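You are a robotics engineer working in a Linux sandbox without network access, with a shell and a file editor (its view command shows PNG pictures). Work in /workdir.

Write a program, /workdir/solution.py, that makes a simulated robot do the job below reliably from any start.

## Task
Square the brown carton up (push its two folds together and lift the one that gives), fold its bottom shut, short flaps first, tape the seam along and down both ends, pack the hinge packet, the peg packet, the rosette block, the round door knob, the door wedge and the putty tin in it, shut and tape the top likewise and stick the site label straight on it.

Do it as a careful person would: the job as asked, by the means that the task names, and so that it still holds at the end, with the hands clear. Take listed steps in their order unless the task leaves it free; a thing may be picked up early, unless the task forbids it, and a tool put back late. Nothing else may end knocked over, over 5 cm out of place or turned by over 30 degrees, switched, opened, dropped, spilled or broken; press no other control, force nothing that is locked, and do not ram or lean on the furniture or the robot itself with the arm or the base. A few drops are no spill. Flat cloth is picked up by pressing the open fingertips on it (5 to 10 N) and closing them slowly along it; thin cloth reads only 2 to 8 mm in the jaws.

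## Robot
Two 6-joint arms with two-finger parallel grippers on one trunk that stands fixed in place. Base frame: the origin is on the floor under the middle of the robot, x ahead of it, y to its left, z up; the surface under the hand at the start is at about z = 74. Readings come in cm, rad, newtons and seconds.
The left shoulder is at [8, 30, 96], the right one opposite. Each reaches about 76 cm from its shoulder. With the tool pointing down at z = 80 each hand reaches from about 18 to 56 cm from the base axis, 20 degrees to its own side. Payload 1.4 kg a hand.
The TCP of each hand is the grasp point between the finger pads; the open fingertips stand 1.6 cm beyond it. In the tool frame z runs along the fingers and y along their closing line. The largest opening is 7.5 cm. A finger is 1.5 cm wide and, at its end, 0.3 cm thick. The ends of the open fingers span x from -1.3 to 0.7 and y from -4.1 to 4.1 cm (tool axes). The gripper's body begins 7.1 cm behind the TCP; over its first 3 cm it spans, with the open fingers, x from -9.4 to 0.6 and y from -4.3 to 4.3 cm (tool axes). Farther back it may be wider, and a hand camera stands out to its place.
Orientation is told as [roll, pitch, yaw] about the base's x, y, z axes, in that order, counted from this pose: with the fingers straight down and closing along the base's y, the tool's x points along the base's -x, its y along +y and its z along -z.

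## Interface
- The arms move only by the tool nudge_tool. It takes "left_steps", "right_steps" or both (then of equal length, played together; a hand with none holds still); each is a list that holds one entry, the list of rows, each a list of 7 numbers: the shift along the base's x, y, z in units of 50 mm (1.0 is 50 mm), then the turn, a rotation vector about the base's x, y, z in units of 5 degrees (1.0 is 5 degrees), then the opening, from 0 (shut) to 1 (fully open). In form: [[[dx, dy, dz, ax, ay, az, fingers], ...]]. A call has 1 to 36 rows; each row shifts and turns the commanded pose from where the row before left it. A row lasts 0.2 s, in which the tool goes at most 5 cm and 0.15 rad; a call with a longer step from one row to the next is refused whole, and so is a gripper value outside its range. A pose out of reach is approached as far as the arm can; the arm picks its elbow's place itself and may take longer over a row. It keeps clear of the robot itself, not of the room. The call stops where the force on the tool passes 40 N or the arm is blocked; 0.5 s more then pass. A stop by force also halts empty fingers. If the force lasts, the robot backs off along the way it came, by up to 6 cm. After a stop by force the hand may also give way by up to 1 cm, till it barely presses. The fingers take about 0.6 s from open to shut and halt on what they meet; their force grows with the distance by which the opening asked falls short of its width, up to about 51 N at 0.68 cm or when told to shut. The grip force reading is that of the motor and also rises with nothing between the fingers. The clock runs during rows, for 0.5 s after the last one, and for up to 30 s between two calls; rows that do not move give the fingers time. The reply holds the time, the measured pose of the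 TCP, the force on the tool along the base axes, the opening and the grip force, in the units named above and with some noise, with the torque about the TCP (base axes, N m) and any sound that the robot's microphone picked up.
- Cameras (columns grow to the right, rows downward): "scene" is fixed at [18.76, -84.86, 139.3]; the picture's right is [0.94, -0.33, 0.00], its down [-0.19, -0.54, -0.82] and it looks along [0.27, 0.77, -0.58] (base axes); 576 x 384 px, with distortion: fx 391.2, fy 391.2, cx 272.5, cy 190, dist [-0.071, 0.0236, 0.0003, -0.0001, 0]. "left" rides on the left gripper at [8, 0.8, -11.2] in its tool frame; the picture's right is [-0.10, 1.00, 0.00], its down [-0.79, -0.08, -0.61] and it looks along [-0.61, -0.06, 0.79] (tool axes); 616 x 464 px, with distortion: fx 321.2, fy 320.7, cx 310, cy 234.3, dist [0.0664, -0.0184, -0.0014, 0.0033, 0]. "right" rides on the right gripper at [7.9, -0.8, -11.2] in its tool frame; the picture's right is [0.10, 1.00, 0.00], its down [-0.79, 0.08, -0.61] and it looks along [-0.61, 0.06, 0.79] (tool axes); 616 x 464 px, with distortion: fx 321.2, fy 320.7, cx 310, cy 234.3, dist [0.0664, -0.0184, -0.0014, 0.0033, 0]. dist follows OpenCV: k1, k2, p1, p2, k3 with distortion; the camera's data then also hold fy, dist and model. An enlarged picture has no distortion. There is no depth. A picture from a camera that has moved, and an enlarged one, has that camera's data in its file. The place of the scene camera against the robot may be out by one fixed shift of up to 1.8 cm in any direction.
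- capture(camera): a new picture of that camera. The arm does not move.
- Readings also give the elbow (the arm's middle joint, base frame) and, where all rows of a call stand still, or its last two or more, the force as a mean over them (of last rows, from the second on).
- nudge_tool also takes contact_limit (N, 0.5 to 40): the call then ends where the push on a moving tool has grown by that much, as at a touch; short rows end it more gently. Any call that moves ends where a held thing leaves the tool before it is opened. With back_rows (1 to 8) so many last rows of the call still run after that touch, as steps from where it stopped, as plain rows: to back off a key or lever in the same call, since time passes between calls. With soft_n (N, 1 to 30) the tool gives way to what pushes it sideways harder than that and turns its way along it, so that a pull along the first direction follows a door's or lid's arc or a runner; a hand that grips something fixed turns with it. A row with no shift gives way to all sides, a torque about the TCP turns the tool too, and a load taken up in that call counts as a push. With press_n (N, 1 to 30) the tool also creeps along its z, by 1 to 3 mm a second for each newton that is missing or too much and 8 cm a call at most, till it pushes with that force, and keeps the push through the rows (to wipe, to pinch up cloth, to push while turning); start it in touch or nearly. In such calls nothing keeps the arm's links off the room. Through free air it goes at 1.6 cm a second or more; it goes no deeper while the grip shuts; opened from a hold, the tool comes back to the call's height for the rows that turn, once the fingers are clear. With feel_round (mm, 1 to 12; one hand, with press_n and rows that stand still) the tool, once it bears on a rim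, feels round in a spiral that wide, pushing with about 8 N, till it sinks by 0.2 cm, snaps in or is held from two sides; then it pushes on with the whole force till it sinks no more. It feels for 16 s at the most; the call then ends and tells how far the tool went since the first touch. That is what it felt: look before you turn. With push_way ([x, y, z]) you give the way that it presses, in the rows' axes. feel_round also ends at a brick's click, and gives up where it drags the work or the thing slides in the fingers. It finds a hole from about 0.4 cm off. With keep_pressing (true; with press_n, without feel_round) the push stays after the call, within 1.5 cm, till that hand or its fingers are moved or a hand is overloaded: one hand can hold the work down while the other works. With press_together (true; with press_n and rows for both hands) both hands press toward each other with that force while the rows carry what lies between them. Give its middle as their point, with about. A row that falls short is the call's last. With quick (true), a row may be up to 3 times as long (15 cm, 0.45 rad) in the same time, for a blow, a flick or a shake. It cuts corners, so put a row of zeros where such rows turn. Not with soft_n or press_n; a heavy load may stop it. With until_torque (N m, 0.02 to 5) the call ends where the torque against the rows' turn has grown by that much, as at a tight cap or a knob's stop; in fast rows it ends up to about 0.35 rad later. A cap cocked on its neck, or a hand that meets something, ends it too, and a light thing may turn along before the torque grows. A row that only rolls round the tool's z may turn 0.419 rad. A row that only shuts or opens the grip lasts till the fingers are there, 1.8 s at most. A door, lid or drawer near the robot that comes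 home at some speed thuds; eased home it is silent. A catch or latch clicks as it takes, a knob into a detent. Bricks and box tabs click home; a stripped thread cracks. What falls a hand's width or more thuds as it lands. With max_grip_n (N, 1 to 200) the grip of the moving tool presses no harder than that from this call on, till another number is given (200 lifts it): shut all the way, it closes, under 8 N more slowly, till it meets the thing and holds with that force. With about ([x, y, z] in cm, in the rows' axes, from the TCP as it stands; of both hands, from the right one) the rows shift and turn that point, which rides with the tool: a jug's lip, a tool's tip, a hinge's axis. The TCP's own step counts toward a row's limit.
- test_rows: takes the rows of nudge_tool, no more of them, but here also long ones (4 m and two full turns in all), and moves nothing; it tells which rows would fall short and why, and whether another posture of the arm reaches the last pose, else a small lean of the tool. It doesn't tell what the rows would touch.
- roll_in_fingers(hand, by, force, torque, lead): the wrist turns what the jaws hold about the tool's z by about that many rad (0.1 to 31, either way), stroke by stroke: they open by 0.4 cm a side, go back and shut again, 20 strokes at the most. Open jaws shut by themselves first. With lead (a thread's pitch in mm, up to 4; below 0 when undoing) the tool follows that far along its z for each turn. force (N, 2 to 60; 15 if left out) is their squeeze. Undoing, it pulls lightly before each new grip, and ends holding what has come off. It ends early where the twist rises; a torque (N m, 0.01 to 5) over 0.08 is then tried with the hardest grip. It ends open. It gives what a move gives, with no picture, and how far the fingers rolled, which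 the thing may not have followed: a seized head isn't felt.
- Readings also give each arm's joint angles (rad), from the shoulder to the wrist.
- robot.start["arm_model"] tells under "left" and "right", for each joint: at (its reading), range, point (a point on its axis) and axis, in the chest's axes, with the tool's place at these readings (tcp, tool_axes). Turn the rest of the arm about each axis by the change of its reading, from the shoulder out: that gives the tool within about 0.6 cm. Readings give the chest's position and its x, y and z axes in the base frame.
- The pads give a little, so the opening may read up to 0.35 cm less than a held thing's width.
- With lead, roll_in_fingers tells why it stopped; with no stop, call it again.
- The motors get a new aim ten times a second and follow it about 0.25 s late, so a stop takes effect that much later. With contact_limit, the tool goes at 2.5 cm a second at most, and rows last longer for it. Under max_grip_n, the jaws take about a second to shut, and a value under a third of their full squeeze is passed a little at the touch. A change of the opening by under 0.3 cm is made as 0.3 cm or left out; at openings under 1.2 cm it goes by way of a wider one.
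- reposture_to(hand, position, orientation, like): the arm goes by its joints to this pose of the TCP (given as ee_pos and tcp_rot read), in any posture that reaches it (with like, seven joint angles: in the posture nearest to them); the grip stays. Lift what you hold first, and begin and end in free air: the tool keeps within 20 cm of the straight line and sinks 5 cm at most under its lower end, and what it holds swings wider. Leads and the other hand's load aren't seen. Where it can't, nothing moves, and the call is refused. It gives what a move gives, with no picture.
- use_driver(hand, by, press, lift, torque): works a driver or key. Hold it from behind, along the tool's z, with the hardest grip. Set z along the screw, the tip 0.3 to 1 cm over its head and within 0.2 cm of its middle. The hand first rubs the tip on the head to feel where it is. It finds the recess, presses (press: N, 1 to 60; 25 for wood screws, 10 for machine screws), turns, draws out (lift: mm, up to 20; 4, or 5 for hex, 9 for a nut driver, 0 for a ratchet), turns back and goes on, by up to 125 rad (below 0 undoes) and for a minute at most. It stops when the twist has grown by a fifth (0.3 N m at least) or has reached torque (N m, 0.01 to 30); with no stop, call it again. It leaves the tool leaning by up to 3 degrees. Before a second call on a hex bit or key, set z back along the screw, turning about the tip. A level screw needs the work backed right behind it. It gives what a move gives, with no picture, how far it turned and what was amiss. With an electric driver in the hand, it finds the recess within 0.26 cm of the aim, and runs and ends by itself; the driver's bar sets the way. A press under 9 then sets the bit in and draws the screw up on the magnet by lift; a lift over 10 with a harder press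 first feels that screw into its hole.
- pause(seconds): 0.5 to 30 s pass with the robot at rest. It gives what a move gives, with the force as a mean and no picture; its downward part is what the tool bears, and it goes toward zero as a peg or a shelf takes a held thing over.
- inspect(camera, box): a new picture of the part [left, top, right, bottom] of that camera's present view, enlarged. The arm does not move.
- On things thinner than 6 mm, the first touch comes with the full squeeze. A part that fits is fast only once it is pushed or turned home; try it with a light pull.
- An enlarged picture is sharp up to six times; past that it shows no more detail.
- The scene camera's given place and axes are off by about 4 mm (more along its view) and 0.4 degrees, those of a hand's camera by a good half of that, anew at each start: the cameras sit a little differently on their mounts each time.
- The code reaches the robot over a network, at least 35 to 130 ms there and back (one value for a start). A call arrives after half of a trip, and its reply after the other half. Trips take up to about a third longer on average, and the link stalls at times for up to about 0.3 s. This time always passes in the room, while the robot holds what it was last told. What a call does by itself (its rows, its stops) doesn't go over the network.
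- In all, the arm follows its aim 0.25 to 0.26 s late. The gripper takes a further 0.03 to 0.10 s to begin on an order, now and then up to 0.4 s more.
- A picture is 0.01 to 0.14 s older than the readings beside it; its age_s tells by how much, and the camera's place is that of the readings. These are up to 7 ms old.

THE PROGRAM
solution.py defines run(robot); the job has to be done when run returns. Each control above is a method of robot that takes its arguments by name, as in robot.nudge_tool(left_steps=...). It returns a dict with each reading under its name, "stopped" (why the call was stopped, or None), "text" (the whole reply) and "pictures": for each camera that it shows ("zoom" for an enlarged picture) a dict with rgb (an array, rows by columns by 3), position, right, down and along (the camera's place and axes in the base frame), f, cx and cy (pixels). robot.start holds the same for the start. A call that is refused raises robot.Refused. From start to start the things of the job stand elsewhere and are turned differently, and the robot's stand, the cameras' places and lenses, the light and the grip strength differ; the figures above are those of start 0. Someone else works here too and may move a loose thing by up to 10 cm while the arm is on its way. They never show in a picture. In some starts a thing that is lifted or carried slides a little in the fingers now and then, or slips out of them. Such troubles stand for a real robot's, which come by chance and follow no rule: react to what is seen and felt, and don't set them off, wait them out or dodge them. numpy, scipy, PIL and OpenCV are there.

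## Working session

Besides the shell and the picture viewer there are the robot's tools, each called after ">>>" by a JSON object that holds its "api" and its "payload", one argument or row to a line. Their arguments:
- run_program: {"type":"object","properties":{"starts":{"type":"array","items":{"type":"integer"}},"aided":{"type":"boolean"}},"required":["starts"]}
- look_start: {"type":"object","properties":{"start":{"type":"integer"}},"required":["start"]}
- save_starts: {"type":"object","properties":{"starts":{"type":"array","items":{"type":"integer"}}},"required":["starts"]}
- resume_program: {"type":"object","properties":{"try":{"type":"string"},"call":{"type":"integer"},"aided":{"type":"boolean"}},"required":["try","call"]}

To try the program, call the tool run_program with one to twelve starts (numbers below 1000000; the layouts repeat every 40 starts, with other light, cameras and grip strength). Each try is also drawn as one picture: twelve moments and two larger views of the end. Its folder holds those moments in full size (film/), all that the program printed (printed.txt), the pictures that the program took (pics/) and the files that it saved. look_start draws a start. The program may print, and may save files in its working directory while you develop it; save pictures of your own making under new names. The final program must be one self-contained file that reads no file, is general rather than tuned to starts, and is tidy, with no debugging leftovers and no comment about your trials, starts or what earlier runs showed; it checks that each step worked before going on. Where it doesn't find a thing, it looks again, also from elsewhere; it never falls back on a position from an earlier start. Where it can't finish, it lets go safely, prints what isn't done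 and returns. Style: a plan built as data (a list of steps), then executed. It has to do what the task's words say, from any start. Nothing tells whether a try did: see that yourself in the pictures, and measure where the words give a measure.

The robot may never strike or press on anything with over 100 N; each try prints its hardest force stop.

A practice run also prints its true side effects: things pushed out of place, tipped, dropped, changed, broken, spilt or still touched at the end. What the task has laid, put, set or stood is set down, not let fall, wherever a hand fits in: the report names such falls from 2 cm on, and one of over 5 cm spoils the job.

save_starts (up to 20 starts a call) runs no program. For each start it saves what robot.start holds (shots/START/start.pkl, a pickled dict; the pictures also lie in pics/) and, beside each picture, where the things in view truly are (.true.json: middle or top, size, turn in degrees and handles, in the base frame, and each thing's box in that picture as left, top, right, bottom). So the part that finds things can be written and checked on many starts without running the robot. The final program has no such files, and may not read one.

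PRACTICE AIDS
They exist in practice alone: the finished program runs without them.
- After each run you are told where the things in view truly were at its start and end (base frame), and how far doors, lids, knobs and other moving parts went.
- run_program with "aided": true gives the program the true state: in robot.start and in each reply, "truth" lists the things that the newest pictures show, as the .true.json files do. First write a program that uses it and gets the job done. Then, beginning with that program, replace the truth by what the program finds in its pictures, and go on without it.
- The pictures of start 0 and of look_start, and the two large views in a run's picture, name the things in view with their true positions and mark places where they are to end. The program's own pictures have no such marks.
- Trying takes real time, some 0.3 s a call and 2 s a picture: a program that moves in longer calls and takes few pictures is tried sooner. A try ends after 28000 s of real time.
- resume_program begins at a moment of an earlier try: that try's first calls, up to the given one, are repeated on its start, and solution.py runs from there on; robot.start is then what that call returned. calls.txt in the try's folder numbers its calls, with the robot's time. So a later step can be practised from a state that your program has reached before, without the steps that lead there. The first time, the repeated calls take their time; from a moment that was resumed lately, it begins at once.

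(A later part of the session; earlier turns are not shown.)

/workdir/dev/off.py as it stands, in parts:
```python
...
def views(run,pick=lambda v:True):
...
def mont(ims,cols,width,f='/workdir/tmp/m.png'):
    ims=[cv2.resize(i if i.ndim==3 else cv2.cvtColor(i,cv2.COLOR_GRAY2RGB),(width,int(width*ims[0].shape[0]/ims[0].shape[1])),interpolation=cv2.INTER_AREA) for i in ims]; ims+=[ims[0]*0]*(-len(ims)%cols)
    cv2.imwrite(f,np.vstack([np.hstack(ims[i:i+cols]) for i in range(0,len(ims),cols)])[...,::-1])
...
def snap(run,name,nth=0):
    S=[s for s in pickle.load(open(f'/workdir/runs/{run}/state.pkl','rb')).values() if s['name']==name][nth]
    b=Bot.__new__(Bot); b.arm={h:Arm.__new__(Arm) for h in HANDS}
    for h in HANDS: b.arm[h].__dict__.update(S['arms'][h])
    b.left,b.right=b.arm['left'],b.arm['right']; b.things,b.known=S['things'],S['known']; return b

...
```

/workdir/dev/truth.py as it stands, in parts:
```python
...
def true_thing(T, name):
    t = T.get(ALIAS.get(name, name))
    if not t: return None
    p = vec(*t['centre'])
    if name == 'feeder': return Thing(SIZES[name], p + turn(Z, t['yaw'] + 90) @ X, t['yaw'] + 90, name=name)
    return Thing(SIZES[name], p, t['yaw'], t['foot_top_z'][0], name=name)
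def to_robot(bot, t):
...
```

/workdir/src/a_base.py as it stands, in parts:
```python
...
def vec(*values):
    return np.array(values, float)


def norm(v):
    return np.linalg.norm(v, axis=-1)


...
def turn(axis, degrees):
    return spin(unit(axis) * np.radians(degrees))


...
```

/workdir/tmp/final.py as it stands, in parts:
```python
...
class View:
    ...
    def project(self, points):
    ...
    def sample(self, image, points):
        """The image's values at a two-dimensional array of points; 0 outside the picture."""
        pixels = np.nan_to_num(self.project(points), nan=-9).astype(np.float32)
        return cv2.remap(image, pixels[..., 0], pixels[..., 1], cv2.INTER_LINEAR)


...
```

>>> {"api": "run_program", "payload": {
  "starts": [40,67,45,81,83,86,96,98],
  "aided": true
}}

```text
start 40: the program ran to its end; ended at 1220 s after 636 calls; force stops 0; side effects: site carton back top is still touched; picture: runs/117_start40/film.png
truly, at the start (base frame, cm): brown carton middle [43.5, 4.0, 74.2], turned -90.0 degrees; hinge packet middle [35.1, 28.1, 75.4], turned -179.0 degrees; brown carton inside top [39.0, 4.0, 82.8], turned -90.0 degrees; peg packet middle [32.9, 41.0, 75.7], turned -21.0 degrees; rosette block middle [62.6, 12.4, 75.2], turned -23.0 degrees; round door knob middle [46.6, 30.4, 75.9], turned 103.0 degrees; door wedge middle [59.4, 23.2, 75.5], turned -88.0 degrees; putty tin middle [63.4, 35.5, 75.7], turned -34.0 degrees; site label middle [42.0, -50.0, 81.5], turned -90.0 degrees; brown carton back bottom flap middle [34.1, -13.0, 75.2], turned to 0.0 degrees (shut 90.0, open 0.0); brown carton front bottom flap middle [34.1, 4.0, 74.2], turned to 0.0 degrees (shut 90.0, open 0.0); brown carton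 left bottom flap middle [34.5, 7.5, 74.9], turned to 0.0 degrees (shut 90.0, open 0.0); brown carton right bottom flap middle [34.5, -16.5, 74.5], turned to -0.0 degrees (shut 90.0, open 0.0); brown carton back wall middle [43.5, -13.0, 75.2], turned to 178.0 degrees (shut 90.0, open 0.0); brown carton left wall middle [43.5, 7.5, 74.9], turned to 2.0 degrees (shut 90.0, open 0.0); brown carton right wall middle [43.5, -16.5, 74.5], turned to 2.0 degrees (shut 90.0, open 0.0)
truly, at the end (base frame, cm): brown carton middle [34.3, -1.0, 79.2], turned 75.0 degrees; site label middle [42.0, -50.0, 81.5], turned -90.0 degrees; brown carton right top flap middle [44.5, 4.2, 83.7], turned to 93.5 degrees (shut 90.0, open 0.0); brown carton back top flap middle [50.6, -5.8, 88.6], turned to 5.0 degrees (shut 90.0, open 0.0); brown carton left top flap middle [40.7, -11.1, 84.5], turned to 82.4 degrees (shut 90.0, open 0.0); brown carton front top flap middle [35.4, -1.2, 88.5], turned to 15.0 degrees (shut 90.0, open 0.0); brown carton right wall middle [45.8, 8.3, 79.2], turned to 91.6 degrees (shut 90.0, open 0.0); brown carton left wall middle [39.5, -15.2, 79.2], turned to 91.6 degrees (shut 90.0, open 0.0); brown carton back wall middle [51.0, -5.9, 79.3], turned to 88.4 degrees (shut 90.0, open 0.0); brown carton right bottom flap middle [44.5, 4.2, 74.5], turned to 89.7 degrees (shut 90.0, open 0.0); brown carton back bottom flap middle [46.8, -4.8, 74.2], turned to 89.9 degrees (shut 90.0, open 0.0); carton leaflet middle [82.4, -5.0, 87.3], turned -90.0 degrees; label feeder middle [44.6, -50.0, 77.7], turned -90.0 degrees
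truly, parts that move: brown carton back bottom flap turns from 90 (shut) to 0 (open) degrees: 0 at the start, -2 to 90.4 on the way, 89.9 at the end; brown carton front bottom flap turns from 90 (shut) to 0 (open) degrees: 0 at the start, -0.2 to 90.5 on the way, 89.9 at the end; brown carton left bottom flap turns from 90 (shut) to 0 (open) degrees: 0 at the start, -1.6 to 164.1 on the way, 89.7 at the end; brown carton right bottom flap turns from 90 (shut) to 0 (open) degrees: -0 at the start, -0.8 to 163.5 on the way, 89.7 at the end; brown carton back wall turns from 90 (shut) to 0 (open) degrees: 178 at the start, 45 to 178 on the way, 88.4 at the end; brown carton left wall turns from 90 (shut) to 0 (open) degrees: 2 at the start, 2 to 130 on the way, 91.6 at the end; brown carton right wall turns from 90 (shut) to 0 (open) degrees: 2 at the start, 2 to 135 on the way, 91.6 at the end; brown carton back top flap turns from 90 (shut) to 0 (open) degrees: 0 at the start, -1.5 to 18.5 on the way, 5 at the end
Trying again to pack thing 2 of 6: the door wedge has slipped from the fingers.
Trying again to pack thing 2 of 6: the door wedge has slipped from the fingers.
Trying again to fold the top shut and tape its seam: a short flap stands in the way of the long ones.
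Trying again to fold the top shut and tape its seam: a flap is not in the fingers.

start 67: the program ran to its end; ended at 1422 s after 713 calls; force stops 0; side effects: none; picture: runs/117_start67/film.png
truly, at the start (base frame, cm): brown carton middle [40.9, 11.7, 74.2], turned -56.0 degrees; hinge packet middle [30.3, 33.4, 75.4], turned -100.0 degrees; brown carton inside top [37.2, 9.2, 82.8], turned -56.0 degrees; peg packet middle [29.6, 48.6, 75.7], turned 91.0 degrees; rosette block middle [49.3, 48.2, 75.2], turned -153.0 degrees; round door knob middle [43.1, 36.0, 75.9], turned 43.0 degrees; door wedge middle [55.7, 40.3, 75.5], turned 10.0 degrees; putty tin middle [65.1, 44.5, 75.7], turned 170.0 degrees; site label middle [40.9, -41.3, 81.5], turned -88.0 degrees; brown carton left bottom flap middle [31.5, 9.6, 74.9], turned to 0.0 degrees (shut 90.0, open 0.0); brown carton front bottom flap middle [33.1, 6.5, 74.2], turned to 0.0 degrees (shut 90.0, open 0.0); brown carton left wall middle [39.0, 14.6, 74.9], turned to 2.0 degrees (shut 90.0, open 0.0); brown carton back bottom flap middle [42.6, -7.6, 75.2], turned to 0.0 degrees (shut 90.0, open 0.0); brown carton back wall middle [50.4, -2.4, 75.2], turned to 178.0 degrees (shut 90.0, open 0.0); brown carton left top flap middle [46.4, 19.7, 74.9], turned to 0.0 degrees (shut 90.0, open 0.0); brown carton front top flap middle [48.7, 17.0, 74.2], turned to 0.0 degrees (shut 90.0, open 0.0)
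truly, at the end (base frame, cm): brown carton middle [47.8, -1.1, 79.2], turned -91.0 degrees; site label middle [34.5, -0.4, 84.5], turned 0.0 degrees; label feeder middle [43.5, -41.2, 77.7], turned -88.0 degrees; brown carton right wall middle [38.8, -13.2, 79.2], turned to 88.8 degrees (shut 90.0, open 0.0); brown carton right top flap middle [38.9, -8.9, 83.7], turned to 93.2 degrees (shut 90.0, open 0.0); blue tape gun middle [52.2, -21.6, 76.9], turned -9.0 degrees; brown carton right bottom flap middle [38.9, -8.9, 74.5], turned to 89.7 degrees (shut 90.0, open 0.0); brown carton back top flap middle [34.8, -1.1, 84.3], turned to 90.3 degrees (shut 90.0, open 0.0); brown carton back wall middle [30.5, -1.0, 79.2], turned to 91.2 degrees (shut 90.0, open 0.0)
truly, parts that move: brown carton left bottom flap turns from 90 (shut) to 0 (open) degrees: 0 at the start, -0.1 to 162.6 on the way, 89.7 at the end; brown carton front bottom flap turns from 90 (shut) to 0 (open) degrees: 0 at the start, -0.5 to 90.5 on the way, 90 at the end; brown carton left wall turns from 90 (shut) to 0 (open) degrees: 2 at the start, 2 to 135 on the way, 88.8 at the end; brown carton back bottom flap turns from 90 (shut) to 0 (open) degrees: 0 at the start, -1.6 to 90.5 on the way, 90 at the end; brown carton back wall turns from 90 (shut) to 0 (open) degrees: 178 at the start, 45 to 178 on the way, 91.2 at the end; brown carton left top flap turns from 90 (shut) to 0 (open) degrees: 0 at the start, 0 to 140.7 on the way, 90.7 at the end; brown carton front top flap turns from 90 (shut) to 0 (open) degrees: 0 at the start, -1.4 to 90.4 on the way, 90.1 at the end; brown carton back top flap turns from 90 (shut) to 0 (open) degrees: 0 at the start, -1.1 to 90.4 on the way, 90.3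 at the end
Trying again to pack thing 1 of 6: the hinge packet has slipped from the fingers.

start 45: the program ran to its end; ended at 1451 s after 763 calls; force stops 0; side effects: none; picture: runs/117_start45/film.png
truly, at the start (base frame, cm): brown carton middle [46.5, 27.8, 74.2], turned -86.0 degrees; hinge packet middle [51.2, 57.0, 75.4], turned 30.0 degrees; brown carton inside top [42.1, 27.4, 82.8], turned -86.0 degrees; peg packet middle [31.3, 47.6, 75.7], turned -11.0 degrees; rosette block middle [37.3, 61.1, 75.2], turned -152.0 degrees; round door knob middle [40.0, 46.9, 75.9], turned -90.0 degrees; door wedge middle [51.2, 46.8, 75.5], turned 162.0 degrees; putty tin middle [67.3, 41.1, 75.7], turned 4.0 degrees; site label middle [41.3, -31.4, 81.5], turned -93.0 degrees; brown carton back bottom flap middle [38.4, 10.1, 75.2], turned to 0.0 degrees (shut 90.0, open 0.0); brown carton left bottom flap middle [37.3, 30.6, 74.9], turned to 0.0 degrees (shut 90.0, open 0.0); brown carton front bottom flap middle [37.2, 27.1, 74.2], turned to 0.0 degrees (shut 90.0, open 0.0); brown carton left wall middle [46.3, 31.3, 74.9], turned to 2.0 degrees (shut 90.0, open 0.0); brown carton back wall middle [47.7, 10.8, 75.2], turned to 178.0 degrees (shut 90.0, open 0.0); blue tape gun middle [46.8, -11.6, 76.9], turned -4.0 degrees; brown carton left top flap middle [55.2, 31.9, 74.9], turned to 0.0 degrees (shut 90.0, open 0.0)
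truly, at the end (base frame, cm): brown carton middle [50.3, 11.1, 79.2], turned -88.0 degrees; site label middle [37.3, 10.5, 84.5], turned 3.0 degrees; label feeder middle [43.9, -31.5, 77.7], turned -92.0 degrees; brown carton left wall middle [41.2, 22.8, 79.2], turned to 88.7 degrees (shut 90.0, open 0.0); brown carton left top flap middle [41.4, 18.5, 83.9], turned to 89.9 degrees (shut 90.0, open 0.0); brown carton back top flap middle [37.3, 10.2, 84.3], turned to 90.1 degrees (shut 90.0, open 0.0); brown carton back wall middle [33.0, 10.1, 79.2], turned to 91.3 degrees (shut 90.0, open 0.0); brown carton front top flap middle [46.0, 10.9, 84.3], turned to 90.1 degrees (shut 90.0, open 0.0); blue tape gun middle [47.4, -10.5, 76.9], turned -4.0 degrees
truly, parts that move: brown carton back bottom flap turns from 90 (shut) to 0 (open) degrees: 0 at the start, -4.4 to 90.5 on the way, 90 at the end; brown carton left bottom flap turns from 90 (shut) to 0 (open) degrees: 0 at the start, -0.7 to 162.5 on the way, 89.7 at the end; brown carton front bottom flap turns from 90 (shut) to 0 (open) degrees: 0 at the start, -0.7 to 90.4 on the way, 90 at the end; brown carton left wall turns from 90 (shut) to 0 (open) degrees: 2 at the start, 2 to 131.1 on the way, 88.7 at the end; brown carton back wall turns from 90 (shut) to 0 (open) degrees: 178 at the start, 45 to 178 on the way, 91.3 at the end; brown carton left top flap turns from 90 (shut) to 0 (open) degrees: 0 at the start, 0 to 140.8 on the way, 89.9 at the end; brown carton front top flap turns from 90 (shut) to 0 (open) degrees: 0 at the start, -0.3 to 90.3 on the way, 90.1 at the end; brown carton back top flap turns from 90 (shut) to 0 (open) degrees: 0 at the start, -1.1 to 90.3 on the way, 90.1 at the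 end
Trying again to pack thing 4 of 6: the hinge packet is not in the fingers.
Trying again to pack thing 6 of 6: the putty tin has slipped from the fingers.

start 81: the program ran to its end; ended at 1379 s after 700 calls; force stops 0; side effects: none; picture: runs/117_start81/film.png
truly, at the start (base frame, cm): brown carton middle [51.4, 7.5, 74.2], turned -82.0 degrees; hinge packet middle [55.8, 35.1, 75.4], turned 174.0 degrees; brown carton inside top [47.0, 6.9, 82.8], turned -82.0 degrees; peg packet middle [41.8, 29.2, 75.7], turned 12.0 degrees; rosette block middle [58.8, 25.9, 75.2], turned -161.0 degrees; round door knob middle [71.4, 27.9, 75.9], turned -109.0 degrees; door wedge middle [66.3, 39.3, 75.5], turned -24.0 degrees; putty tin middle [47.2, 49.9, 75.7], turned 116.0 degrees; site label middle [51.7, -48.6, 81.5], turned -111.0 degrees; brown carton front bottom flap middle [42.1, 6.2, 74.2], turned to 0.0 degrees (shut 90.0, open 0.0); brown carton left bottom flap middle [42.0, 9.8, 74.9], turned to 0.0 degrees (shut 90.0, open 0.0); brown carton back bottom flap middle [44.5, -10.6, 75.2], turned to 0.0 degrees (shut 90.0, open 0.0); brown carton right bottom flap middle [45.4, -14.0, 74.5], turned to -0.0 degrees (shut 90.0, open 0.0); brown carton left wall middle [50.9, 11.0, 74.9], turned to 2.0 degrees (shut 90.0, open 0.0); brown carton back wall middle [53.8, -9.3, 75.2], turned to 178.0 degrees (shut 90.0, open 0.0); brown carton left top flap middle [59.9, 12.3, 74.9], turned to 0.0 degrees (shut 90.0, open 0.0)
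truly, at the end (base frame, cm): brown carton middle [54.4, -6.1, 79.2], turned -94.0 degrees; site label middle [41.6, -5.2, 84.5], turned -4.0 degrees; brown carton right wall middle [44.8, -17.8, 79.2], turned to 88.7 degrees (shut 90.0, open 0.0); brown carton right top flap middle [45.1, -13.5, 83.7], turned to 92.4 degrees (shut 90.0, open 0.0); label feeder middle [54.2, -49.6, 77.7], turned -111.0 degrees; blue tape gun middle [53.6, -30.6, 76.9], turned -2.0 degrees; brown carton back top flap middle [41.4, -5.5, 84.3], turned to 90.2 degrees (shut 90.0, open 0.0); brown carton back wall middle [37.1, -5.2, 79.2], turned to 91.3 degrees (shut 90.0, open 0.0)
truly, parts that move: brown carton front bottom flap turns from 90 (shut) to 0 (open) degrees: 0 at the start, -0.3 to 90.4 on the way, 90 at the end; brown carton left bottom flap turns from 90 (shut) to 0 (open) degrees: 0 at the start, 0 to 163 on the way, 89.7 at the end; brown carton back bottom flap turns from 90 (shut) to 0 (open) degrees: 0 at the start, -1.8 to 90.5 on the way, 90 at the end; brown carton right bottom flap turns from 90 (shut) to 0 (open) degrees: -0 at the start, -0 to 165.2 on the way, 89.7 at the end; brown carton left wall turns from 90 (shut) to 0 (open) degrees: 2 at the start, 2 to 131 on the way, 88.7 at the end; brown carton back wall turns from 90 (shut) to 0 (open) degrees: 178 at the start, 45 to 178 on the way, 91.3 at the end; brown carton left top flap turns from 90 (shut) to 0 (open) degrees: 0 at the start, 0 to 140.7 on the way, 89.9 at the end; brown carton front top flap turns from 90 (shut) to 0 (open) degrees: 0 at the start, -1.1 to 90.3 on the way, 90.1 at the end

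start 83: the program ran to its end; ended at 1398 s after 702 calls; force stops 0; side effects: none; picture: runs/117_start83/film.png
truly, at the start (base frame, cm): brown carton middle [43.7, 10.9, 74.2], turned -99.0 degrees; hinge packet middle [35.0, 32.9, 75.4], turned -49.0 degrees; brown carton inside top [39.3, 11.5, 82.8], turned -99.0 degrees; peg packet middle [36.1, 46.1, 75.7], turned -89.0 degrees; rosette block middle [62.4, 5.4, 75.2], turned 104.0 degrees; round door knob middle [47.7, 39.6, 75.9], turned -5.0 degrees; door wedge middle [51.0, 47.3, 75.5], turned -172.0 degrees; putty tin middle [62.9, 42.1, 75.7], turned -56.0 degrees; site label middle [32.2, -43.7, 81.5], turned -105.0 degrees; brown carton back bottom flap middle [31.9, -4.5, 75.2], turned to 0.0 degrees (shut 90.0, open 0.0); brown carton front bottom flap middle [34.4, 12.3, 74.2], turned to 0.0 degrees (shut 90.0, open 0.0); brown carton back wall middle [41.2, -5.9, 75.2], turned to 178.0 degrees (shut 90.0, open 0.0); brown carton left bottom flap middle [35.4, 15.7, 74.9], turned to 0.0 degrees (shut 90.0, open 0.0); brown carton left wall middle [44.3, 14.3, 74.9], turned to 2.0 degrees (shut 90.0, open 0.0); brown carton back top flap middle [50.4, -7.3, 75.2], turned to 0.0 degrees (shut 90.0, open 0.0); brown carton front top flap middle [53.0, 9.4, 74.2], turned to 0.0 degrees (shut 90.0, open 0.0)
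truly, at the end (base frame, cm): brown carton middle [49.4, -6.2, 79.2], turned -94.0 degrees; site label middle [36.6, -5.3, 84.5], turned -2.0 degrees; label feeder middle [34.7, -44.4, 77.7], turned -105.0 degrees; brown carton right wall middle [39.9, -17.8, 79.2], turned to 89.0 degrees (shut 90.0, open 0.0); brown carton right top flap middle [40.1, -13.5, 83.7], turned to 92.9 degrees (shut 90.0, open 0.0); brown carton back top flap middle [36.4, -5.5, 84.3], turned to 90.1 degrees (shut 90.0, open 0.0); brown carton back wall middle [32.1, -5.2, 79.2], turned to 91.0 degrees (shut 90.0, open 0.0); brown carton left wall middle [41.6, 6.5, 79.2], turned to 89.0 degrees (shut 90.0, open 0.0); brown carton front top flap middle [45.1, -5.9, 84.3], turned to 90.1 degrees (shut 90.0, open 0.0); brown carton left top flap middle [41.4, 2.2, 83.9], turned to 89.9 degrees (shut 90.0, open 0.0)
truly, parts that move: brown carton back bottom flap turns from 90 (shut) to 0 (open) degrees: 0 at the start, -1.2 to 90.5 on the way, 90 at the end; brown carton front bottom flap turns from 90 (shut) to 0 (open) degrees: 0 at the start, -0.1 to 90.5 on the way, 90 at the end; brown carton back wall turns from 90 (shut) to 0 (open) degrees: 178 at the start, 45 to 178 on the way, 91 at the end; brown carton left bottom flap turns from 90 (shut) to 0 (open) degrees: 0 at the start, -0.3 to 163.1 on the way, 89.7 at the end; brown carton left wall turns from 90 (shut) to 0 (open) degrees: 2 at the start, 2 to 130.9 on the way, 89 at the end; brown carton back top flap turns from 90 (shut) to 0 (open) degrees: 0 at the start, -0.8 to 90.4 on the way, 90.1 at the end; brown carton front top flap turns from 90 (shut) to 0 (open) degrees: 0 at the start, -0.9 to 90.3 on the way, 90.1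 at the end; brown carton left top flap turns from 90 (shut) to 0 (open) degrees: 0 at the start, -1.5 to 140.8 on the way, 89.9 at the end

start 86: the program ran to its end; ended at 1371 s after 671 calls; force stops 0; side effects: none; picture: runs/117_start86/film.png
truly, at the start (base frame, cm): brown carton middle [43.7, 15.5, 74.2], turned -84.0 degrees; hinge packet middle [46.9, 36.0, 75.4], turned 80.0 degrees; brown carton inside top [39.2, 15.0, 82.8], turned -84.0 degrees; peg packet middle [65.0, 51.0, 75.7], turned -22.0 degrees; rosette block middle [65.4, 14.9, 75.2], turned -148.0 degrees; round door knob middle [45.0, 47.9, 75.9], turned 37.0 degrees; door wedge middle [57.0, 31.1, 75.5], turned -16.0 degrees; putty tin middle [58.5, 41.1, 75.7], turned -135.0 degrees; site label middle [48.9, -44.7, 81.5], turned -66.0 degrees; brown carton back bottom flap middle [36.2, -2.4, 75.2], turned to 0.0 degrees (shut 90.0, open 0.0); brown carton front bottom flap middle [34.3, 14.5, 74.2], turned to 0.0 degrees (shut 90.0, open 0.0); brown carton left bottom flap middle [34.4, 18.0, 74.9], turned to 0.0 degrees (shut 90.0, open 0.0); brown carton back wall middle [45.5, -1.4, 75.2], turned to 178.0 degrees (shut 90.0, open 0.0); brown carton left wall middle [43.3, 19.0, 74.9], turned to 2.0 degrees (shut 90.0, open 0.0); brown carton back top flap middle [54.9, -0.4, 75.2], turned to 0.0 degrees (shut 90.0, open 0.0); brown carton front top flap middle [53.0, 16.5, 74.2], turned to 0.0 degrees (shut 90.0, open 0.0)
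truly, at the end (base frame, cm): brown carton middle [50.7, -5.2, 79.2], turned -93.0 degrees; site label middle [37.7, -3.9, 84.5], turned -2.0 degrees; label feeder middle [51.3, -43.7, 77.7], turned -66.0 degrees; brown carton right wall middle [41.4, -17.1, 79.2], turned to 89.1 degrees (shut 90.0, open 0.0); brown carton right top flap middle [41.6, -12.8, 83.8], turned to 92.0 degrees (shut 90.0, open 0.0); brown carton right bottom flap middle [41.6, -12.8, 74.5], turned to 89.7 degrees (shut 90.0, open 0.0); brown carton back top flap middle [37.6, -4.8, 84.3], turned to 90.1 degrees (shut 90.0, open 0.0); blue tape gun middle [54.7, -25.8, 76.9], turned 13.0 degrees; brown carton back wall middle [33.3, -4.6, 79.2], turned to 90.9 degrees (shut 90.0, open 0.0); brown carton front top flap middle [46.4, -5.0, 84.3], turned to 90.1 degrees (shut 90.0, open 0.0)
truly, parts that move: brown carton back bottom flap turns from 90 (shut) to 0 (open) degrees: 0 at the start, -1.5 to 90.6 on the way, 90 at the end; brown carton front bottom flap turns from 90 (shut) to 0 (open) degrees: 0 at the start, -0.1 to 90.7 on the way, 90 at the end; brown carton left bottom flap turns from 90 (shut) to 0 (open) degrees: 0 at the start, -0.4 to 162.8 on the way, 89.7 at the end; brown carton back wall turns from 90 (shut) to 0 (open) degrees: 178 at the start, 45 to 178 on the way, 90.9 at the end; brown carton left wall turns from 90 (shut) to 0 (open) degrees: 2 at the start, 2 to 132 on the way, 89.2 at the end; brown carton back top flap turns from 90 (shut) to 0 (open) degrees: 0 at the start, -1.4 to 90.3 on the way, 90.1 at the end; brown carton front top flap turns from 90 (shut) to 0 (open) degrees: 0 at the start, -0.4 to 90.3 on the way, 90.1 at the end; brown carton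 left top flap turns from 90 (shut) to 0 (open) degrees: 0 at the start, 0 to 140.7 on the way, 89.9 at the end

start 96: the program ran to its end; ended at 1320 s after 668 calls; force stops 0; side effects: none; picture: runs/117_start96/film.png
truly, at the start (base frame, cm): brown carton middle [42.0, 12.6, 74.2], turned -69.0 degrees; hinge packet middle [36.8, 31.2, 75.4], turned -5.0 degrees; brown carton inside top [37.8, 11.0, 82.8], turned -69.0 degrees; peg packet middle [55.0, 46.1, 75.7], turned -97.0 degrees; rosette block middle [43.0, 53.3, 75.2], turned -36.0 degrees; round door knob middle [56.9, 37.3, 75.9], turned 79.0 degrees; door wedge middle [43.3, 39.8, 75.5], turned -9.0 degrees; putty tin middle [68.4, 38.2, 75.7], turned -40.0 degrees; site label middle [46.0, -42.2, 81.5], turned -103.0 degrees; brown carton front bottom flap middle [33.2, 9.2, 74.2], turned to 0.0 degrees (shut 90.0, open 0.0); brown carton back bottom flap middle [39.4, -6.6, 75.2], turned to 0.0 degrees (shut 90.0, open 0.0); brown carton left bottom flap middle [32.3, 12.6, 74.9], turned to 0.0 degrees (shut 90.0, open 0.0); brown carton back wall middle [48.1, -3.3, 75.2], turned to 178.0 degrees (shut 90.0, open 0.0); brown carton left wall middle [40.7, 15.9, 74.9], turned to 2.0 degrees (shut 90.0, open 0.0); brown carton front top flap middle [50.7, 16.0, 74.2], turned to 0.0 degrees (shut 90.0, open 0.0); brown carton left top flap middle [49.1, 19.1, 74.9], turned to 0.0 degrees (shut 90.0, open 0.0)
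truly, at the end (base frame, cm): brown carton middle [50.1, -3.2, 79.2], turned -91.0 degrees; site label middle [37.4, -2.8, 84.5], turned 0.0 degrees; label feeder middle [48.5, -42.8, 77.7], turned -103.0 degrees; brown carton right wall middle [41.1, -15.3, 79.2], turned to 88.8 degrees (shut 90.0, open 0.0); brown carton right top flap middle [41.1, -11.0, 83.7], turned to 92.8 degrees (shut 90.0, open 0.0); blue tape gun middle [51.4, -25.1, 76.9], turned -3.0 degrees; brown carton left wall middle [41.7, 9.0, 79.2], turned to 88.8 degrees (shut 90.0, open 0.0); brown carton left top flap middle [41.7, 4.7, 83.9], turned to 90.0 degrees (shut 90.0, open 0.0); brown carton back top flap middle [37.0, -3.2, 84.3], turned to 90.3 degrees (shut 90.0, open 0.0); brown carton back wall middle [32.7, -3.1, 79.2], turned to 91.2 degrees (shut 90.0, open 0.0)
truly, parts that move: brown carton front bottom flap turns from 90 (shut) to 0 (open) degrees: 0 at the start, -0.1 to 90.5 on the way, 90 at the end; brown carton back bottom flap turns from 90 (shut) to 0 (open) degrees: 0 at the start, -2.7 to 90.5 on the way, 90 at the end; brown carton left bottom flap turns from 90 (shut) to 0 (open) degrees: 0 at the start, -0.4 to 162.3 on the way, 89.7 at the end; brown carton back wall turns from 90 (shut) to 0 (open) degrees: 178 at the start, 45 to 178 on the way, 91.2 at the end; brown carton left wall turns from 90 (shut) to 0 (open) degrees: 2 at the start, 2 to 131.7 on the way, 88.8 at the end; brown carton front top flap turns from 90 (shut) to 0 (open) degrees: 0 at the start, -0.7 to 90.3 on the way, 90.1 at the end; brown carton left top flap turns from 90 (shut) to 0 (open) degrees: 0 at the start, 0 to 140.7 on the way, 90 at the end; brown carton right bottom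 flap turns from 90 (shut) to 0 (open) degrees: -0 at the start, -0.1 to 165.4 on the way, 89.7 at the end

start 98: the program ran to its end; ended at 1417 s after 711 calls; force stops 0; side effects: none; picture: runs/117_start98/film.png
truly, at the start (base frame, cm): brown carton middle [42.5, 18.2, 74.2], turned -87.0 degrees; hinge packet middle [47.7, 47.6, 75.4], turned -173.0 degrees; brown carton inside top [38.1, 17.9, 82.8], turned -87.0 degrees; peg packet middle [39.7, 37.0, 75.7], turned -154.0 degrees; rosette block middle [45.7, 59.5, 75.2], turned 140.0 degrees; round door knob middle [64.2, 55.5, 75.9], turned -17.0 degrees; door wedge middle [33.4, 52.2, 75.5], turned -61.0 degrees; putty tin middle [62.1, 31.9, 75.7], turned -133.0 degrees; site label middle [50.0, -38.0, 81.5], turned -69.0 degrees; brown carton back bottom flap middle [34.2, 0.7, 75.2], turned to 0.0 degrees (shut 90.0, open 0.0); brown carton left bottom flap middle [33.3, 21.2, 74.9], turned to 0.0 degrees (shut 90.0, open 0.0); brown carton left wall middle [42.3, 21.7, 74.9], turned to 2.0 degrees (shut 90.0, open 0.0); brown carton front bottom flap middle [33.2, 17.6, 74.2], turned to 0.0 degrees (shut 90.0, open 0.0); brown carton back wall middle [43.5, 1.2, 75.2], turned to 178.0 degrees (shut 90.0, open 0.0); brown carton left top flap middle [51.3, 22.2, 74.9], turned to 0.0 degrees (shut 90.0, open 0.0); brown carton front top flap middle [51.9, 18.7, 74.2], turned to 0.0 degrees (shut 90.0, open 0.0)
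truly, at the end (base frame, cm): brown carton middle [50.8, 5.8, 79.2], turned -98.0 degrees; site label middle [37.9, 7.0, 84.5], turned -7.0 degrees; label feeder middle [52.5, -37.1, 77.7], turned -69.0 degrees; brown carton back top flap middle [37.8, 7.2, 84.3], turned to 90.1 degrees (shut 90.0, open 0.0); brown carton back wall middle [33.5, 7.8, 79.2], turned to 91.3 degrees (shut 90.0, open 0.0); brown carton front top flap middle [46.5, 6.4, 84.3], turned to 90.1 degrees (shut 90.0, open 0.0); blue tape gun middle [47.8, -17.2, 76.9], turned 8.0 degrees; brown carton right wall middle [40.5, -5.2, 79.2], turned to 88.7 degrees (shut 90.0, open 0.0)
truly, parts that move: brown carton back bottom flap turns from 90 (shut) to 0 (open) degrees: 0 at the start, -1.6 to 90.5 on the way, 90 at the end; brown carton left bottom flap turns from 90 (shut) to 0 (open) degrees: 0 at the start, -0.9 to 162.1 on the way, 89.7 at the end; brown carton left wall turns from 90 (shut) to 0 (open) degrees: 2 at the start, 2 to 133.4 on the way, 88.7 at the end; brown carton front bottom flap turns from 90 (shut) to 0 (open) degrees: 0 at the start, -0.4 to 90.5 on the way, 90 at the end; brown carton back wall turns from 90 (shut) to 0 (open) degrees: 178 at the start, 45 to 178 on the way, 91.3 at the end; brown carton left top flap turns from 90 (shut) to 0 (open) degrees: 0 at the start, 0 to 140.7 on the way, 89.9 at the end; brown carton front top flap turns from 90 (shut) to 0 (open) degrees: 0 at the start, -1.3 to 90.3 on the way, 90.1 at the end; brown carton back top flap turns from 90 (shut) to 0 (open) degrees: 0 at the start, -1 to 90.3 on the way, 90.1 at the end
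```

```bash
cd /workdir; for f in runs/117_*/log.txt; do echo "$(echo $f | cut -d/ -f2) $(grep -h ' angle ' $f | sed 's/ P .*//' | tr -s ' ' | tr '\n' ' ')"; done; echo; sed -n '/^== 28/,$p' runs/117_start40/log.txt | grep -v "^sunk\|^\[low\|^\[down\|<above>\|<down>" | cut -c1-170 | head -90
```

```text
117_start40  <nip> angle 0 [-6.5 12. -1.7] [ -5.7 -12.2 -2.1]  <half> angle 27 [-5.9 12.3 -1.7] [ -6.3 -11.9 -1.5]  <hang> angle 103 [-6.7 12.5 -0.8] [ -7.6 -11.8 -1.3] 
117_start45  <nip> angle -0 [-7.1 11.5 -1.8] [ -4.8 -12.7 -1.8]  <half> angle 27 [-6.2 12. -2.2] [ -5.7 -12.3 -1.1]  <hang> angle 110 [-6. 12.2 -0.9] [ -6.9 -12.1 -1.3] 
117_start67  <nip> angle -0 [-6.4 11.7 -1.4] [ -4.5 -12.7 -1.7]  <half> angle 27 [-6. 12. -1.4] [ -4.8 -12.5 -0.9]  <hang> angle 95 [-5.9 12. -0.9] [ -5.7 -12.5 -0. ] 
117_start81  <nip> angle 0 [-6.3 12. -1.5] [ -5.3 -12.4 -1.9]  <half> angle 30 [-5.8 12.2 -1.5] [ -5.6 -12.3 -1.3]  <hang> angle 94 [-5.6 12.3 -0.6] [ -6.3 -12.1 -0.6] 
117_start83  <nip> angle 0 [-6.7 11.8 -1.8] [ -4.8 -12.5 -1.4]  <half> angle 27 [-5.6 12.3 -1.6] [ -5.5 -12.1 -0.9]  <hang> angle 99 [-6. 12.6 -0.2] [ -6.2 -11.8 -0.7] 
117_start86  <nip> angle -0 [-6.8 11.7 -1.6] [ -4.5 -12.4 -1. ]  <half> angle 28 [-6. 12.1 -1.6] [ -5.2 -12.1 -0.4]  <hang> angle 99 [-5.6 12.3 -0.7] [ -6.3 -11.8 -0.1] 
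117_start96  <nip> angle 0 [-6. 12. -0.8] [ -4.9 -12.3 -1.5]  <half> angle 28 [-5.5 12.2 -1. ] [ -5.2 -12.1 -0.9]  <hang> angle 92 [-5.8 12.2 -0.1] [ -5.7 -12. -0.4] 
117_start98  <nip> angle 0 [-6.5 11.6 -1.3] [ -4.7 -12.5 -1.6]  <half> angle 29 [-5.8 12.1 -1.3] [ -5.3 -12.1 -0.9]  <hang> angle 98 [-5.7 12.2 -0.2] [ -6.1 -11.9 -0.7] 

== 28 pack_one t=581.5 call=283 cpu=5 mb=504
   seen xy=[37.6  5.7] yaw=9 skew=1 up=[-4 -1  2 -3] m=0.09[  0.52   0.75 210.33] | err [ 0.2 -0. ] -0 sk -1 fl [-2 -1  1 -3] lo [90 90 90 90]
put in door wedge (0, 35, 1.3)
   seen door wedge [58.5 24. ] -88 m=0.11[ 0.8   0.73 16.39] | err [1.1 0.5] -0
   <shut> t=602 door   err [-0.8 -0.5] dz 0.0 yaw -1 tilt 0 op 3.53
   !! t=606 stopped in row 6 (left hand): the held thing left the tool; the commanded pose is now the measured one || stopped in row 6 (left hand): the held thing left th
FAILED in 29 pack_one t=606 call=298 Trouble('the door wedge has slipped from the fingers')  | lose:320 < send:300 < send:2469 < move:345 < travel:850 < approach:1217 < p
[fail] t=606 l p=[54.9 11.6 93.8] dp=[0. 0. 0.] dR=[0. 0. 0.] P=[0. 0. 0.] op=0.04 q=[ 18  44  55  62  67 -70] lag=[0 0 0 0 0 0]
[fail] t=606 r p=[ 24.  -14.  103.2] dp=[0. 0. 0.] dR=[0. 0. 0.] P=[0. 0. 0.] op=7.49 q=[ 38 -26 116  58  81 -15] lag=[0 0 0 0 0 0]
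   seen door wedge [57.3 19.7] -89 m=0.09[ 0.5   0.75 65.11] | err [0.  0.3] 1
   seen xy=[37.3  5.8] yaw=9 skew=1 up=[-3 -1  4 -2] m=0.09[  0.52   0.77 222.32] | err [-0.   0.1] -0 sk -1 fl [-2 -1  3 -2] lo [90 92 90 90]
== -1 recover t=669.8 call=335 cpu=11 mb=504
   seen xy=[37.6  5.8] yaw=9 skew=1 up=[-4 -1  3 -2] m=0.09[  0.55   0.78 229.21] | err [0.2 0.1] 0 sk -1 fl [-2 -1  2 -2] lo [90 92 90 90]
put in door wedge (0, 35, 1.3)
   seen door wedge [57.7 19.5] -90 m=0.11[ 0.79  0.73 15.27] | err [0.5 0.1] -1
   <shut> t=692 door   err [-0.8 -0.1] dz 0.0 yaw 1 tilt 0 op 3.53
   !! t=696 stopped in row 5 (left hand): the held thing left the tool; the commanded pose is now the measured one || stopped in row 5 (left hand): the held thing left th
FAILED in 29 pack_one t=696 call=353 Trouble('the door wedge has slipped from the fingers')  | lose:320 < send:300 < send:2469 < move:345 < travel:850 < approach:1217 < p
[fail] t=696 l p=[54.9 12.6 91.3] dp=[0. 0. 0.] dR=[0. 0. 0.] P=[0. 0. 0.] op=0.0 q=[ 16  51  47  69  63 -73] lag=[0 0 0 0 0 0]
[fail] t=696 r p=[ 23.3 -14.3 103.1] dp=[0. 0. 0.] dR=[0. 0. 0.] P=[0. 0. 0.] op=7.49 q=[ 39 -27 116  59  81 -14] lag=[0 0 0 0 0 0]
   seen door wedge [57.  21.9] -83 m=0.06[ 0.35  0.62 76.84] | err [0.3 0.2] 1
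   seen xy=[37.4  5.8] yaw=9 skew=1 up=[-4 -1  3 -1] m=0.09[  0.51   0.75 211.25] | err [0. 0.] -0 sk -1 fl [-2 -1  2 -1] lo [90 92 90 90]
== -1 recover t=759.5 call=389 cpu=11 mb=504
   seen xy=[37.3  5.9] yaw=9 skew=1 up=[-3 -1  3 -2] m=0.09[  0.55   0.77 207.96] | err [-0.   0.2] -0 sk -1 fl [-1 -1  2 -2] lo [90 92 90 90]
put in door wedge (0, 35, 1.3)
   seen door wedge [57.2 19.5] -86 m=0.08[ 0.47  0.68 16.61] | err [ 0.5 -2.2] -2
   seen door wedge [58.3 22. ] -84 m=0.08[ 0.52  0.69 26.53] | err [1.6 0.3] -0
   <shut> t=788 door   err [-0.7 -0.2] dz 0.0 yaw 1 tilt 90 op 2.91
   seen xy=[37.7  6. ] yaw=9 skew=1 up=[-3 -1  2 -1] m=0.08[  0.49   0.67 127.49] | err [0.3 0.2] 0 sk -1 fl [-1 -1  1 -1] lo [90 92 90 90]
   <in> t=812 door   err [0.4 0.1] dz 0.0 yaw 2 tilt 90 op 4.5
   <in> t=812 xy=[37.4  5.6] yaw=9 skew=2 up=[-2  0  1  0] lo=[90 90 90 90] op 4.5 7.49
== 29 pack_one t=811.6 call=421 cpu=6 mb=504
   seen xy=[37.5  5.7] yaw=9 skew=1 up=[-3 -1  2 -2] m=0.09[  0.56   0.76 204.73] | err [0.1 0.1] -0 sk -1 fl [-1 -1  1 -2] lo [90 90 90 90]
put in peg packet (180, 10, -1.9500000000000002)
   seen peg packet [31.1 41.6] 159 m=0.14[ 0.93  0.83 24.02] | err [0.3 0.5] -0
   <shut> t=831 peg p  err [-0.2 -0. ] dz 0.0 yaw 0 tilt 0 op 4.39
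   seen xy=[37.5  5.8] yaw=9 skew=1 up=[-2 -2  4 -5] m=0.07[  0.55   0.58 155.42] | err [0.1 0.1] -1 sk -1 fl [-1 -2  2 -5] lo [90 90 90 90]
   <in> t=853 peg p  err [-0.   0.9] dz -0.3 yaw -1 tilt 3 op 5.38
   <in> t=853 xy=[37.4  5.6] yaw=9 skew=2 up=[-1  0  1  0] lo=[90 90 90 90] op 5.38 7.49
== 30 pack_one t=853.1 call=447 cpu=5 mb=504
   seen xy=[37.6  5.7] yaw=9 skew=1 up=[-4 -2  3 -2] m=0.09[  0.53   0.79 212.51] | err [0.2 0. ] 0 sk -1 fl [-2 -2  2 -2] lo [90 90 90 90]
set by rosette block (0, 25, 0.0) 0 [33.89 27.56 75.2 ] 25
   seen rosette block [63.1 12.5] -5 m=0.13[ 0.84  0.89 27.2 ] | err [ 0.8 -0.1] 1
   seen rosette block [62.6 12.7] -5 m=0.12[ 0.69  0.9  27.93] | err [0.3 0.2] 1
set by rosette block (0, 30, 0.0) 0 [50.43 41.91 75.2 ] 15
   seen rosette block [62.9 12.5] -5 m=0.14[ 0.88  0.89 21.31] | err [ 0.5 -0. ] 0
   <shut> t=884 roset  err [-0.5 -0.2] dz 0.0 yaw 0 tilt 0 op 5.53
put in rosette block (0, 40, 0.0)
   seen rosette block [50.6 42.1] 14 m=0.13[ 0.86  0.87 20.27] | err [0.5 0.4] 0
   <shut> t=913 roset  err [-0.5 -0.3] dz 0.0 yaw 0 tilt 0 op 5.53
   seen xy=[37.6  5.7] yaw=10 skew=1 up=[-4  0  3  0] m=0.09[  0.51   0.76 127.78] | err [0.2 0.1] 1 sk -1 fl [-3  0  2  0] lo [90 90 90 90]
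   <in> t=937 roset  err [-0.7 -0.5] dz 0.0 yaw -1 tilt 0 op 6.54
   <in> t=937 xy=[37.2  5.6] yaw=9 skew=2 up=[-1  0  1  0] lo=[90 90 90 90] op 6.54 7.49
== 31 pack_one t=937.2 call=500 cpu=8 mb=504
   seen xy=[37.5  5.6] yaw=9 skew=1 up=[-4 -2  3 -3] m=0.09[  0.55   0.77 207.62] | err [0.3 0. ] -0 sk -1 fl [-2 -2  1 -3] lo [90 90 90 90]
put in round door knob (0, 10, 0.0)
   seen round door knob [44.8 31. ] 0 m=0.12[ 0.82  0.77 27.91] | err [0.3 0.4] -0
   <shut> t=957 round  err [-0.3 -0.4] dz 0.0 yaw 0 tilt 0 op 4.56
   seen xy=[37.7  5.7] yaw=9 skew=1 up=[-5 -2  2 -3] m=0.07[  0.54   0.56 159.19] | err [0.4 0.1] 0 sk -1 fl [-4 -2  1 -3] lo [90 90 90 90]
   <in> t=980 round  err [ 0.2 -1. ] dz -0.4 yaw 0 tilt 3 op 5.72
   <in> t=980 xy=[37.2  5.6] yaw=9 skew=2 up=[-2  0  1  0] lo=[90 90 90 90] op 5.72 7.49
== 32 pack_one t=980.2 call=527 cpu=4 mb=504
   seen xy=[37.4  5.7] yaw=9 skew=1 up=[-4 -2  3 -2] m=0.09[  0.56   0.76 211.97] | err [0.1 0.1] -0 sk -1 fl [-2 -2  2 -2] lo [90 90 90 90]
set by putty tin (0, 25, 0.0) 0 [53.82 34.18 75.7 ] 5
   seen putty tin [61.8 36.3] 0 m=0.12[ 0.89  0.72 17.92] | err [0.5 0.5] -0
   <shut> t=1000 putty  err [-0.6 -0.3] dz 0.0 yaw 0 tilt 0 op 5.26
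put in putty tin (0, 10, 0.0)
   seen putty tin [53.9 34.4] 5 m=0.12[ 0.85  0.72 18.39] | err [0.1 0.4] -0
   <shut> t=1027 putty  err [-0.1 -0.2] dz 0.0 yaw 0 tilt 0 op 5.24
   seen xy=[37.5  5.7] yaw=9 skew=1 up=[-5 -1  3 -4] m=0.06[  0.45   0.54 155.56] | err [0.3 0.1] 0 sk -1 fl [-3 -1  2 -4] lo [90 90 90 90]
   <in> t=1050 putty  err [-0.1 -0.9] dz -0.4 yaw 0 tilt 3 op 6.25
   <in> t=1050 xy=[37.2  5.6] yaw=9 skew=2 up=[-2  0  0  0] lo=[90 90 90 90] op 6.25 7.49
== 33 pack_one t=1050.1 call=576 cpu=5 mb=504
   <over> t=1090 xy=[37.2  5.6] yaw=9 skew=2 up=[153 130   3  -2] lo=[90 90 90 90] op 7.45 7.49
   seen xy=[37.5  5.8] yaw=9 skew=1 up=[96 81  2 -1] m=0.08[  0.48   0.74 200.73] | err [0.3 0.2] -0 sk -1 fl [ 3  3  2 -1] lo [90 90 90 90]
== 34 fold_short_flaps t=1095.3 call=581 cpu=2 mb=504
   <pinch> t=1104 xy=[36.8  5.9] yaw=6 skew=2 up=[94 78  0  0] lo=[90 90 90 90] op 0.34 0.3
   <48> t=1107 xy=[43.2 -5.7] yaw=-22 skew=0 up=[94 80 12 17] lo=[90 90 90 90] op 1.39 1.5
FAILED in 35 fold_long_flaps t=1107 call=589 Trouble('a short flap stands in the way of the long ones')  | fold_long_flaps:1530
[fail] t=1107 l p=[40.4  6.8 89.8] dp=[3.3 0.4 1. ] dR=[ -3. -15.   0.] P=[-3.9 -1.3 -5.1] op=1.39 q=[ 12  36  99  35  12 -47] lag=[1 4 0 2 3 9]
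[fail] t=1107 r p=[ 46.2 -17.   90.3] dp=[ 1.5 -2.1  1.1] dR=[ 2.  5. -8.] P=[ 2.8 10.3 -8.2] op=1.5 q=[  3  12 140 -28  37 -74] lag=[ 2  4  4  4 -4 -8]
   !! t=1113 stopped in row 9 (right hand): the held thing left the tool; the commanded pose is now the measured one || stopped in row 9 (right hand): the held thing left
   seen xy=[41.8 -3.6] yaw=-18 skew=0 up=[82 82 13  3] m=0.09[  0.39   0.86 241.78] | err [ 0.3 -0.1] -1 sk 2 fl [-11   2   1   1] lo [90 90 90 90]
== -1 recover t=1126.9 call=598 cpu=2 mb=504
   <over> t=1167 xy=[41.5 -3.5] yaw=-16 skew=-2 up=[153 130  12   3] lo=[90 90 90 90] op 7.49 7.5
   seen xy=[41.7 -3.4] yaw=-17 skew=0 up=[97 85 15  3] m=0.08[  0.4    0.85 237.13] | err [0.2 0.1] -1 sk 2 fl [3 3 2 1] lo [90 90 90 90]
== 34 fold_short_flaps t=1172.2 call=605 cpu=2 mb=504
loose 0.61 0.3
loose 0.63 0.29
loose 0.63 0.29
```

```bash
cd /workdir; grep -h "" /dev/null; for s in 5 12 14 17 21 23 25 27; do grep "^DROP" runs/115_start$s/log.txt | tail -6 | grep -v "'tilt': 0\b" | sed "s/'box'.*//; s/'foot_top_z'/z/; s/^DROP/$s/" | cut -c1-170; done; cat > tmp/k1.py <<'E'
import sys; sys.path.insert(0,'dev')
from off import *
ims=[]
for s,name in ((5,'round door knob'),(12,'round door knob'),(14,'putty tin'),(25,'rosette block'),(21,'door wedge'),(12,'putty tin')):
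    V,D=views(f'115_start{s}', lambda v: v.tag=='drop_items'); tf=snap(f'115_start{s}','take_stock').known['tf']
    c=turn(Z,tf[2])@vec(*D['truth'][name]['centre'])+vec(*tf[:2],0); V=V[-10:]
    V=[v for v in V if v.sample(v.free,c[None,None])[0,0]>0]; V.sort(key=lambda v:norm(v.eye-c))
    for v in V[:3]+V[:1]*(3-len(V)):
        p=v.project(c[None])[0].astype(int); ims.append(np.pad(v.rgb,((50,50),(50,50),(0,0)))[p[1]:p[1]+100,p[0]:p[0]+100])
mont([cv2.resize(i,(200,200),interpolation=cv2.INTER_CUBIC) for i in ims],6,200)
E
timeout 300 python3 tmp/k1.py
```

```text
5 peg packet  {'centre': [43.0, 31.8, 76.1], 'yaw': -51.0, 'tilt': 90, z: [73.9, 78.4]}
5 round door knob  {'centre': [46.6, 24.6, 76.6], 'yaw': 33.0, 'tilt': 136, z: [73.4, 79.7]}
12 round door knob  {'centre': [39.8, 56.5, 76.4], 'yaw': 173.0, 'tilt': 84, z: [72.8, 79.9]}
12 door wedge  {'centre': [57.9, 12.4, 74.6], 'yaw': -139.0, 'tilt': 159, z: [71.7, 77.4]}
12 putty tin  {'centre': [49.5, 20.1, 75.7], 'yaw': 11.0, 'tilt': 180, z: [74.0, 77.4]}
14 hinge packet  {'centre': [47.2, 18.2, 75.4], 'yaw': 54.0, 'tilt': 180, z: [74.0, 76.8]}
14 putty tin  {'centre': [45.1, 25.3, 76.7], 'yaw': 60.0, 'tilt': 88, z: [73.1, 80.3]}
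17 door wedge  {'centre': [53.0, 9.2, 75.8], 'yaw': 81.0, 'tilt': 90, z: [74.0, 77.6]}
21 hinge packet  {'centre': [46.9, 14.7, 75.4], 'yaw': -98.0, 'tilt': 180, z: [74.0, 76.8]}
21 rosette block  {'centre': [44.0, 24.4, 75.2], 'yaw': -71.0, 'tilt': 180, z: [74.0, 76.4]}
21 door wedge  {'centre': [43.4, 43.8, 75.8], 'yaw': -52.0, 'tilt': 90, z: [74.0, 77.6]}
23 rosette block STALE {'centre': [-122.2, 49.0, 2.8], 'yaw': -129.0, 'tilt': 90, z: [0.0, 5.6]}
23 door wedge  {'centre': [40.4, 33.6, 75.8], 'yaw': -34.0, 'tilt': 90, z: [74.0, 77.6]}
25 rosette block  {'centre': [48.1, 22.0, 76.8], 'yaw': -109.0, 'tilt': 90, z: [74.0, 79.6]}
25 round door knob STALE {'centre': [-32.0, 53.9, 2.1], 'yaw': -140.0, 'tilt': 175, z: [-0.1, 4.3]}
27 door wedge  {'centre': [45.8, 10.0, 75.8], 'yaw': -16.0, 'tilt': 90, z: [74.0, 77.6]}
```

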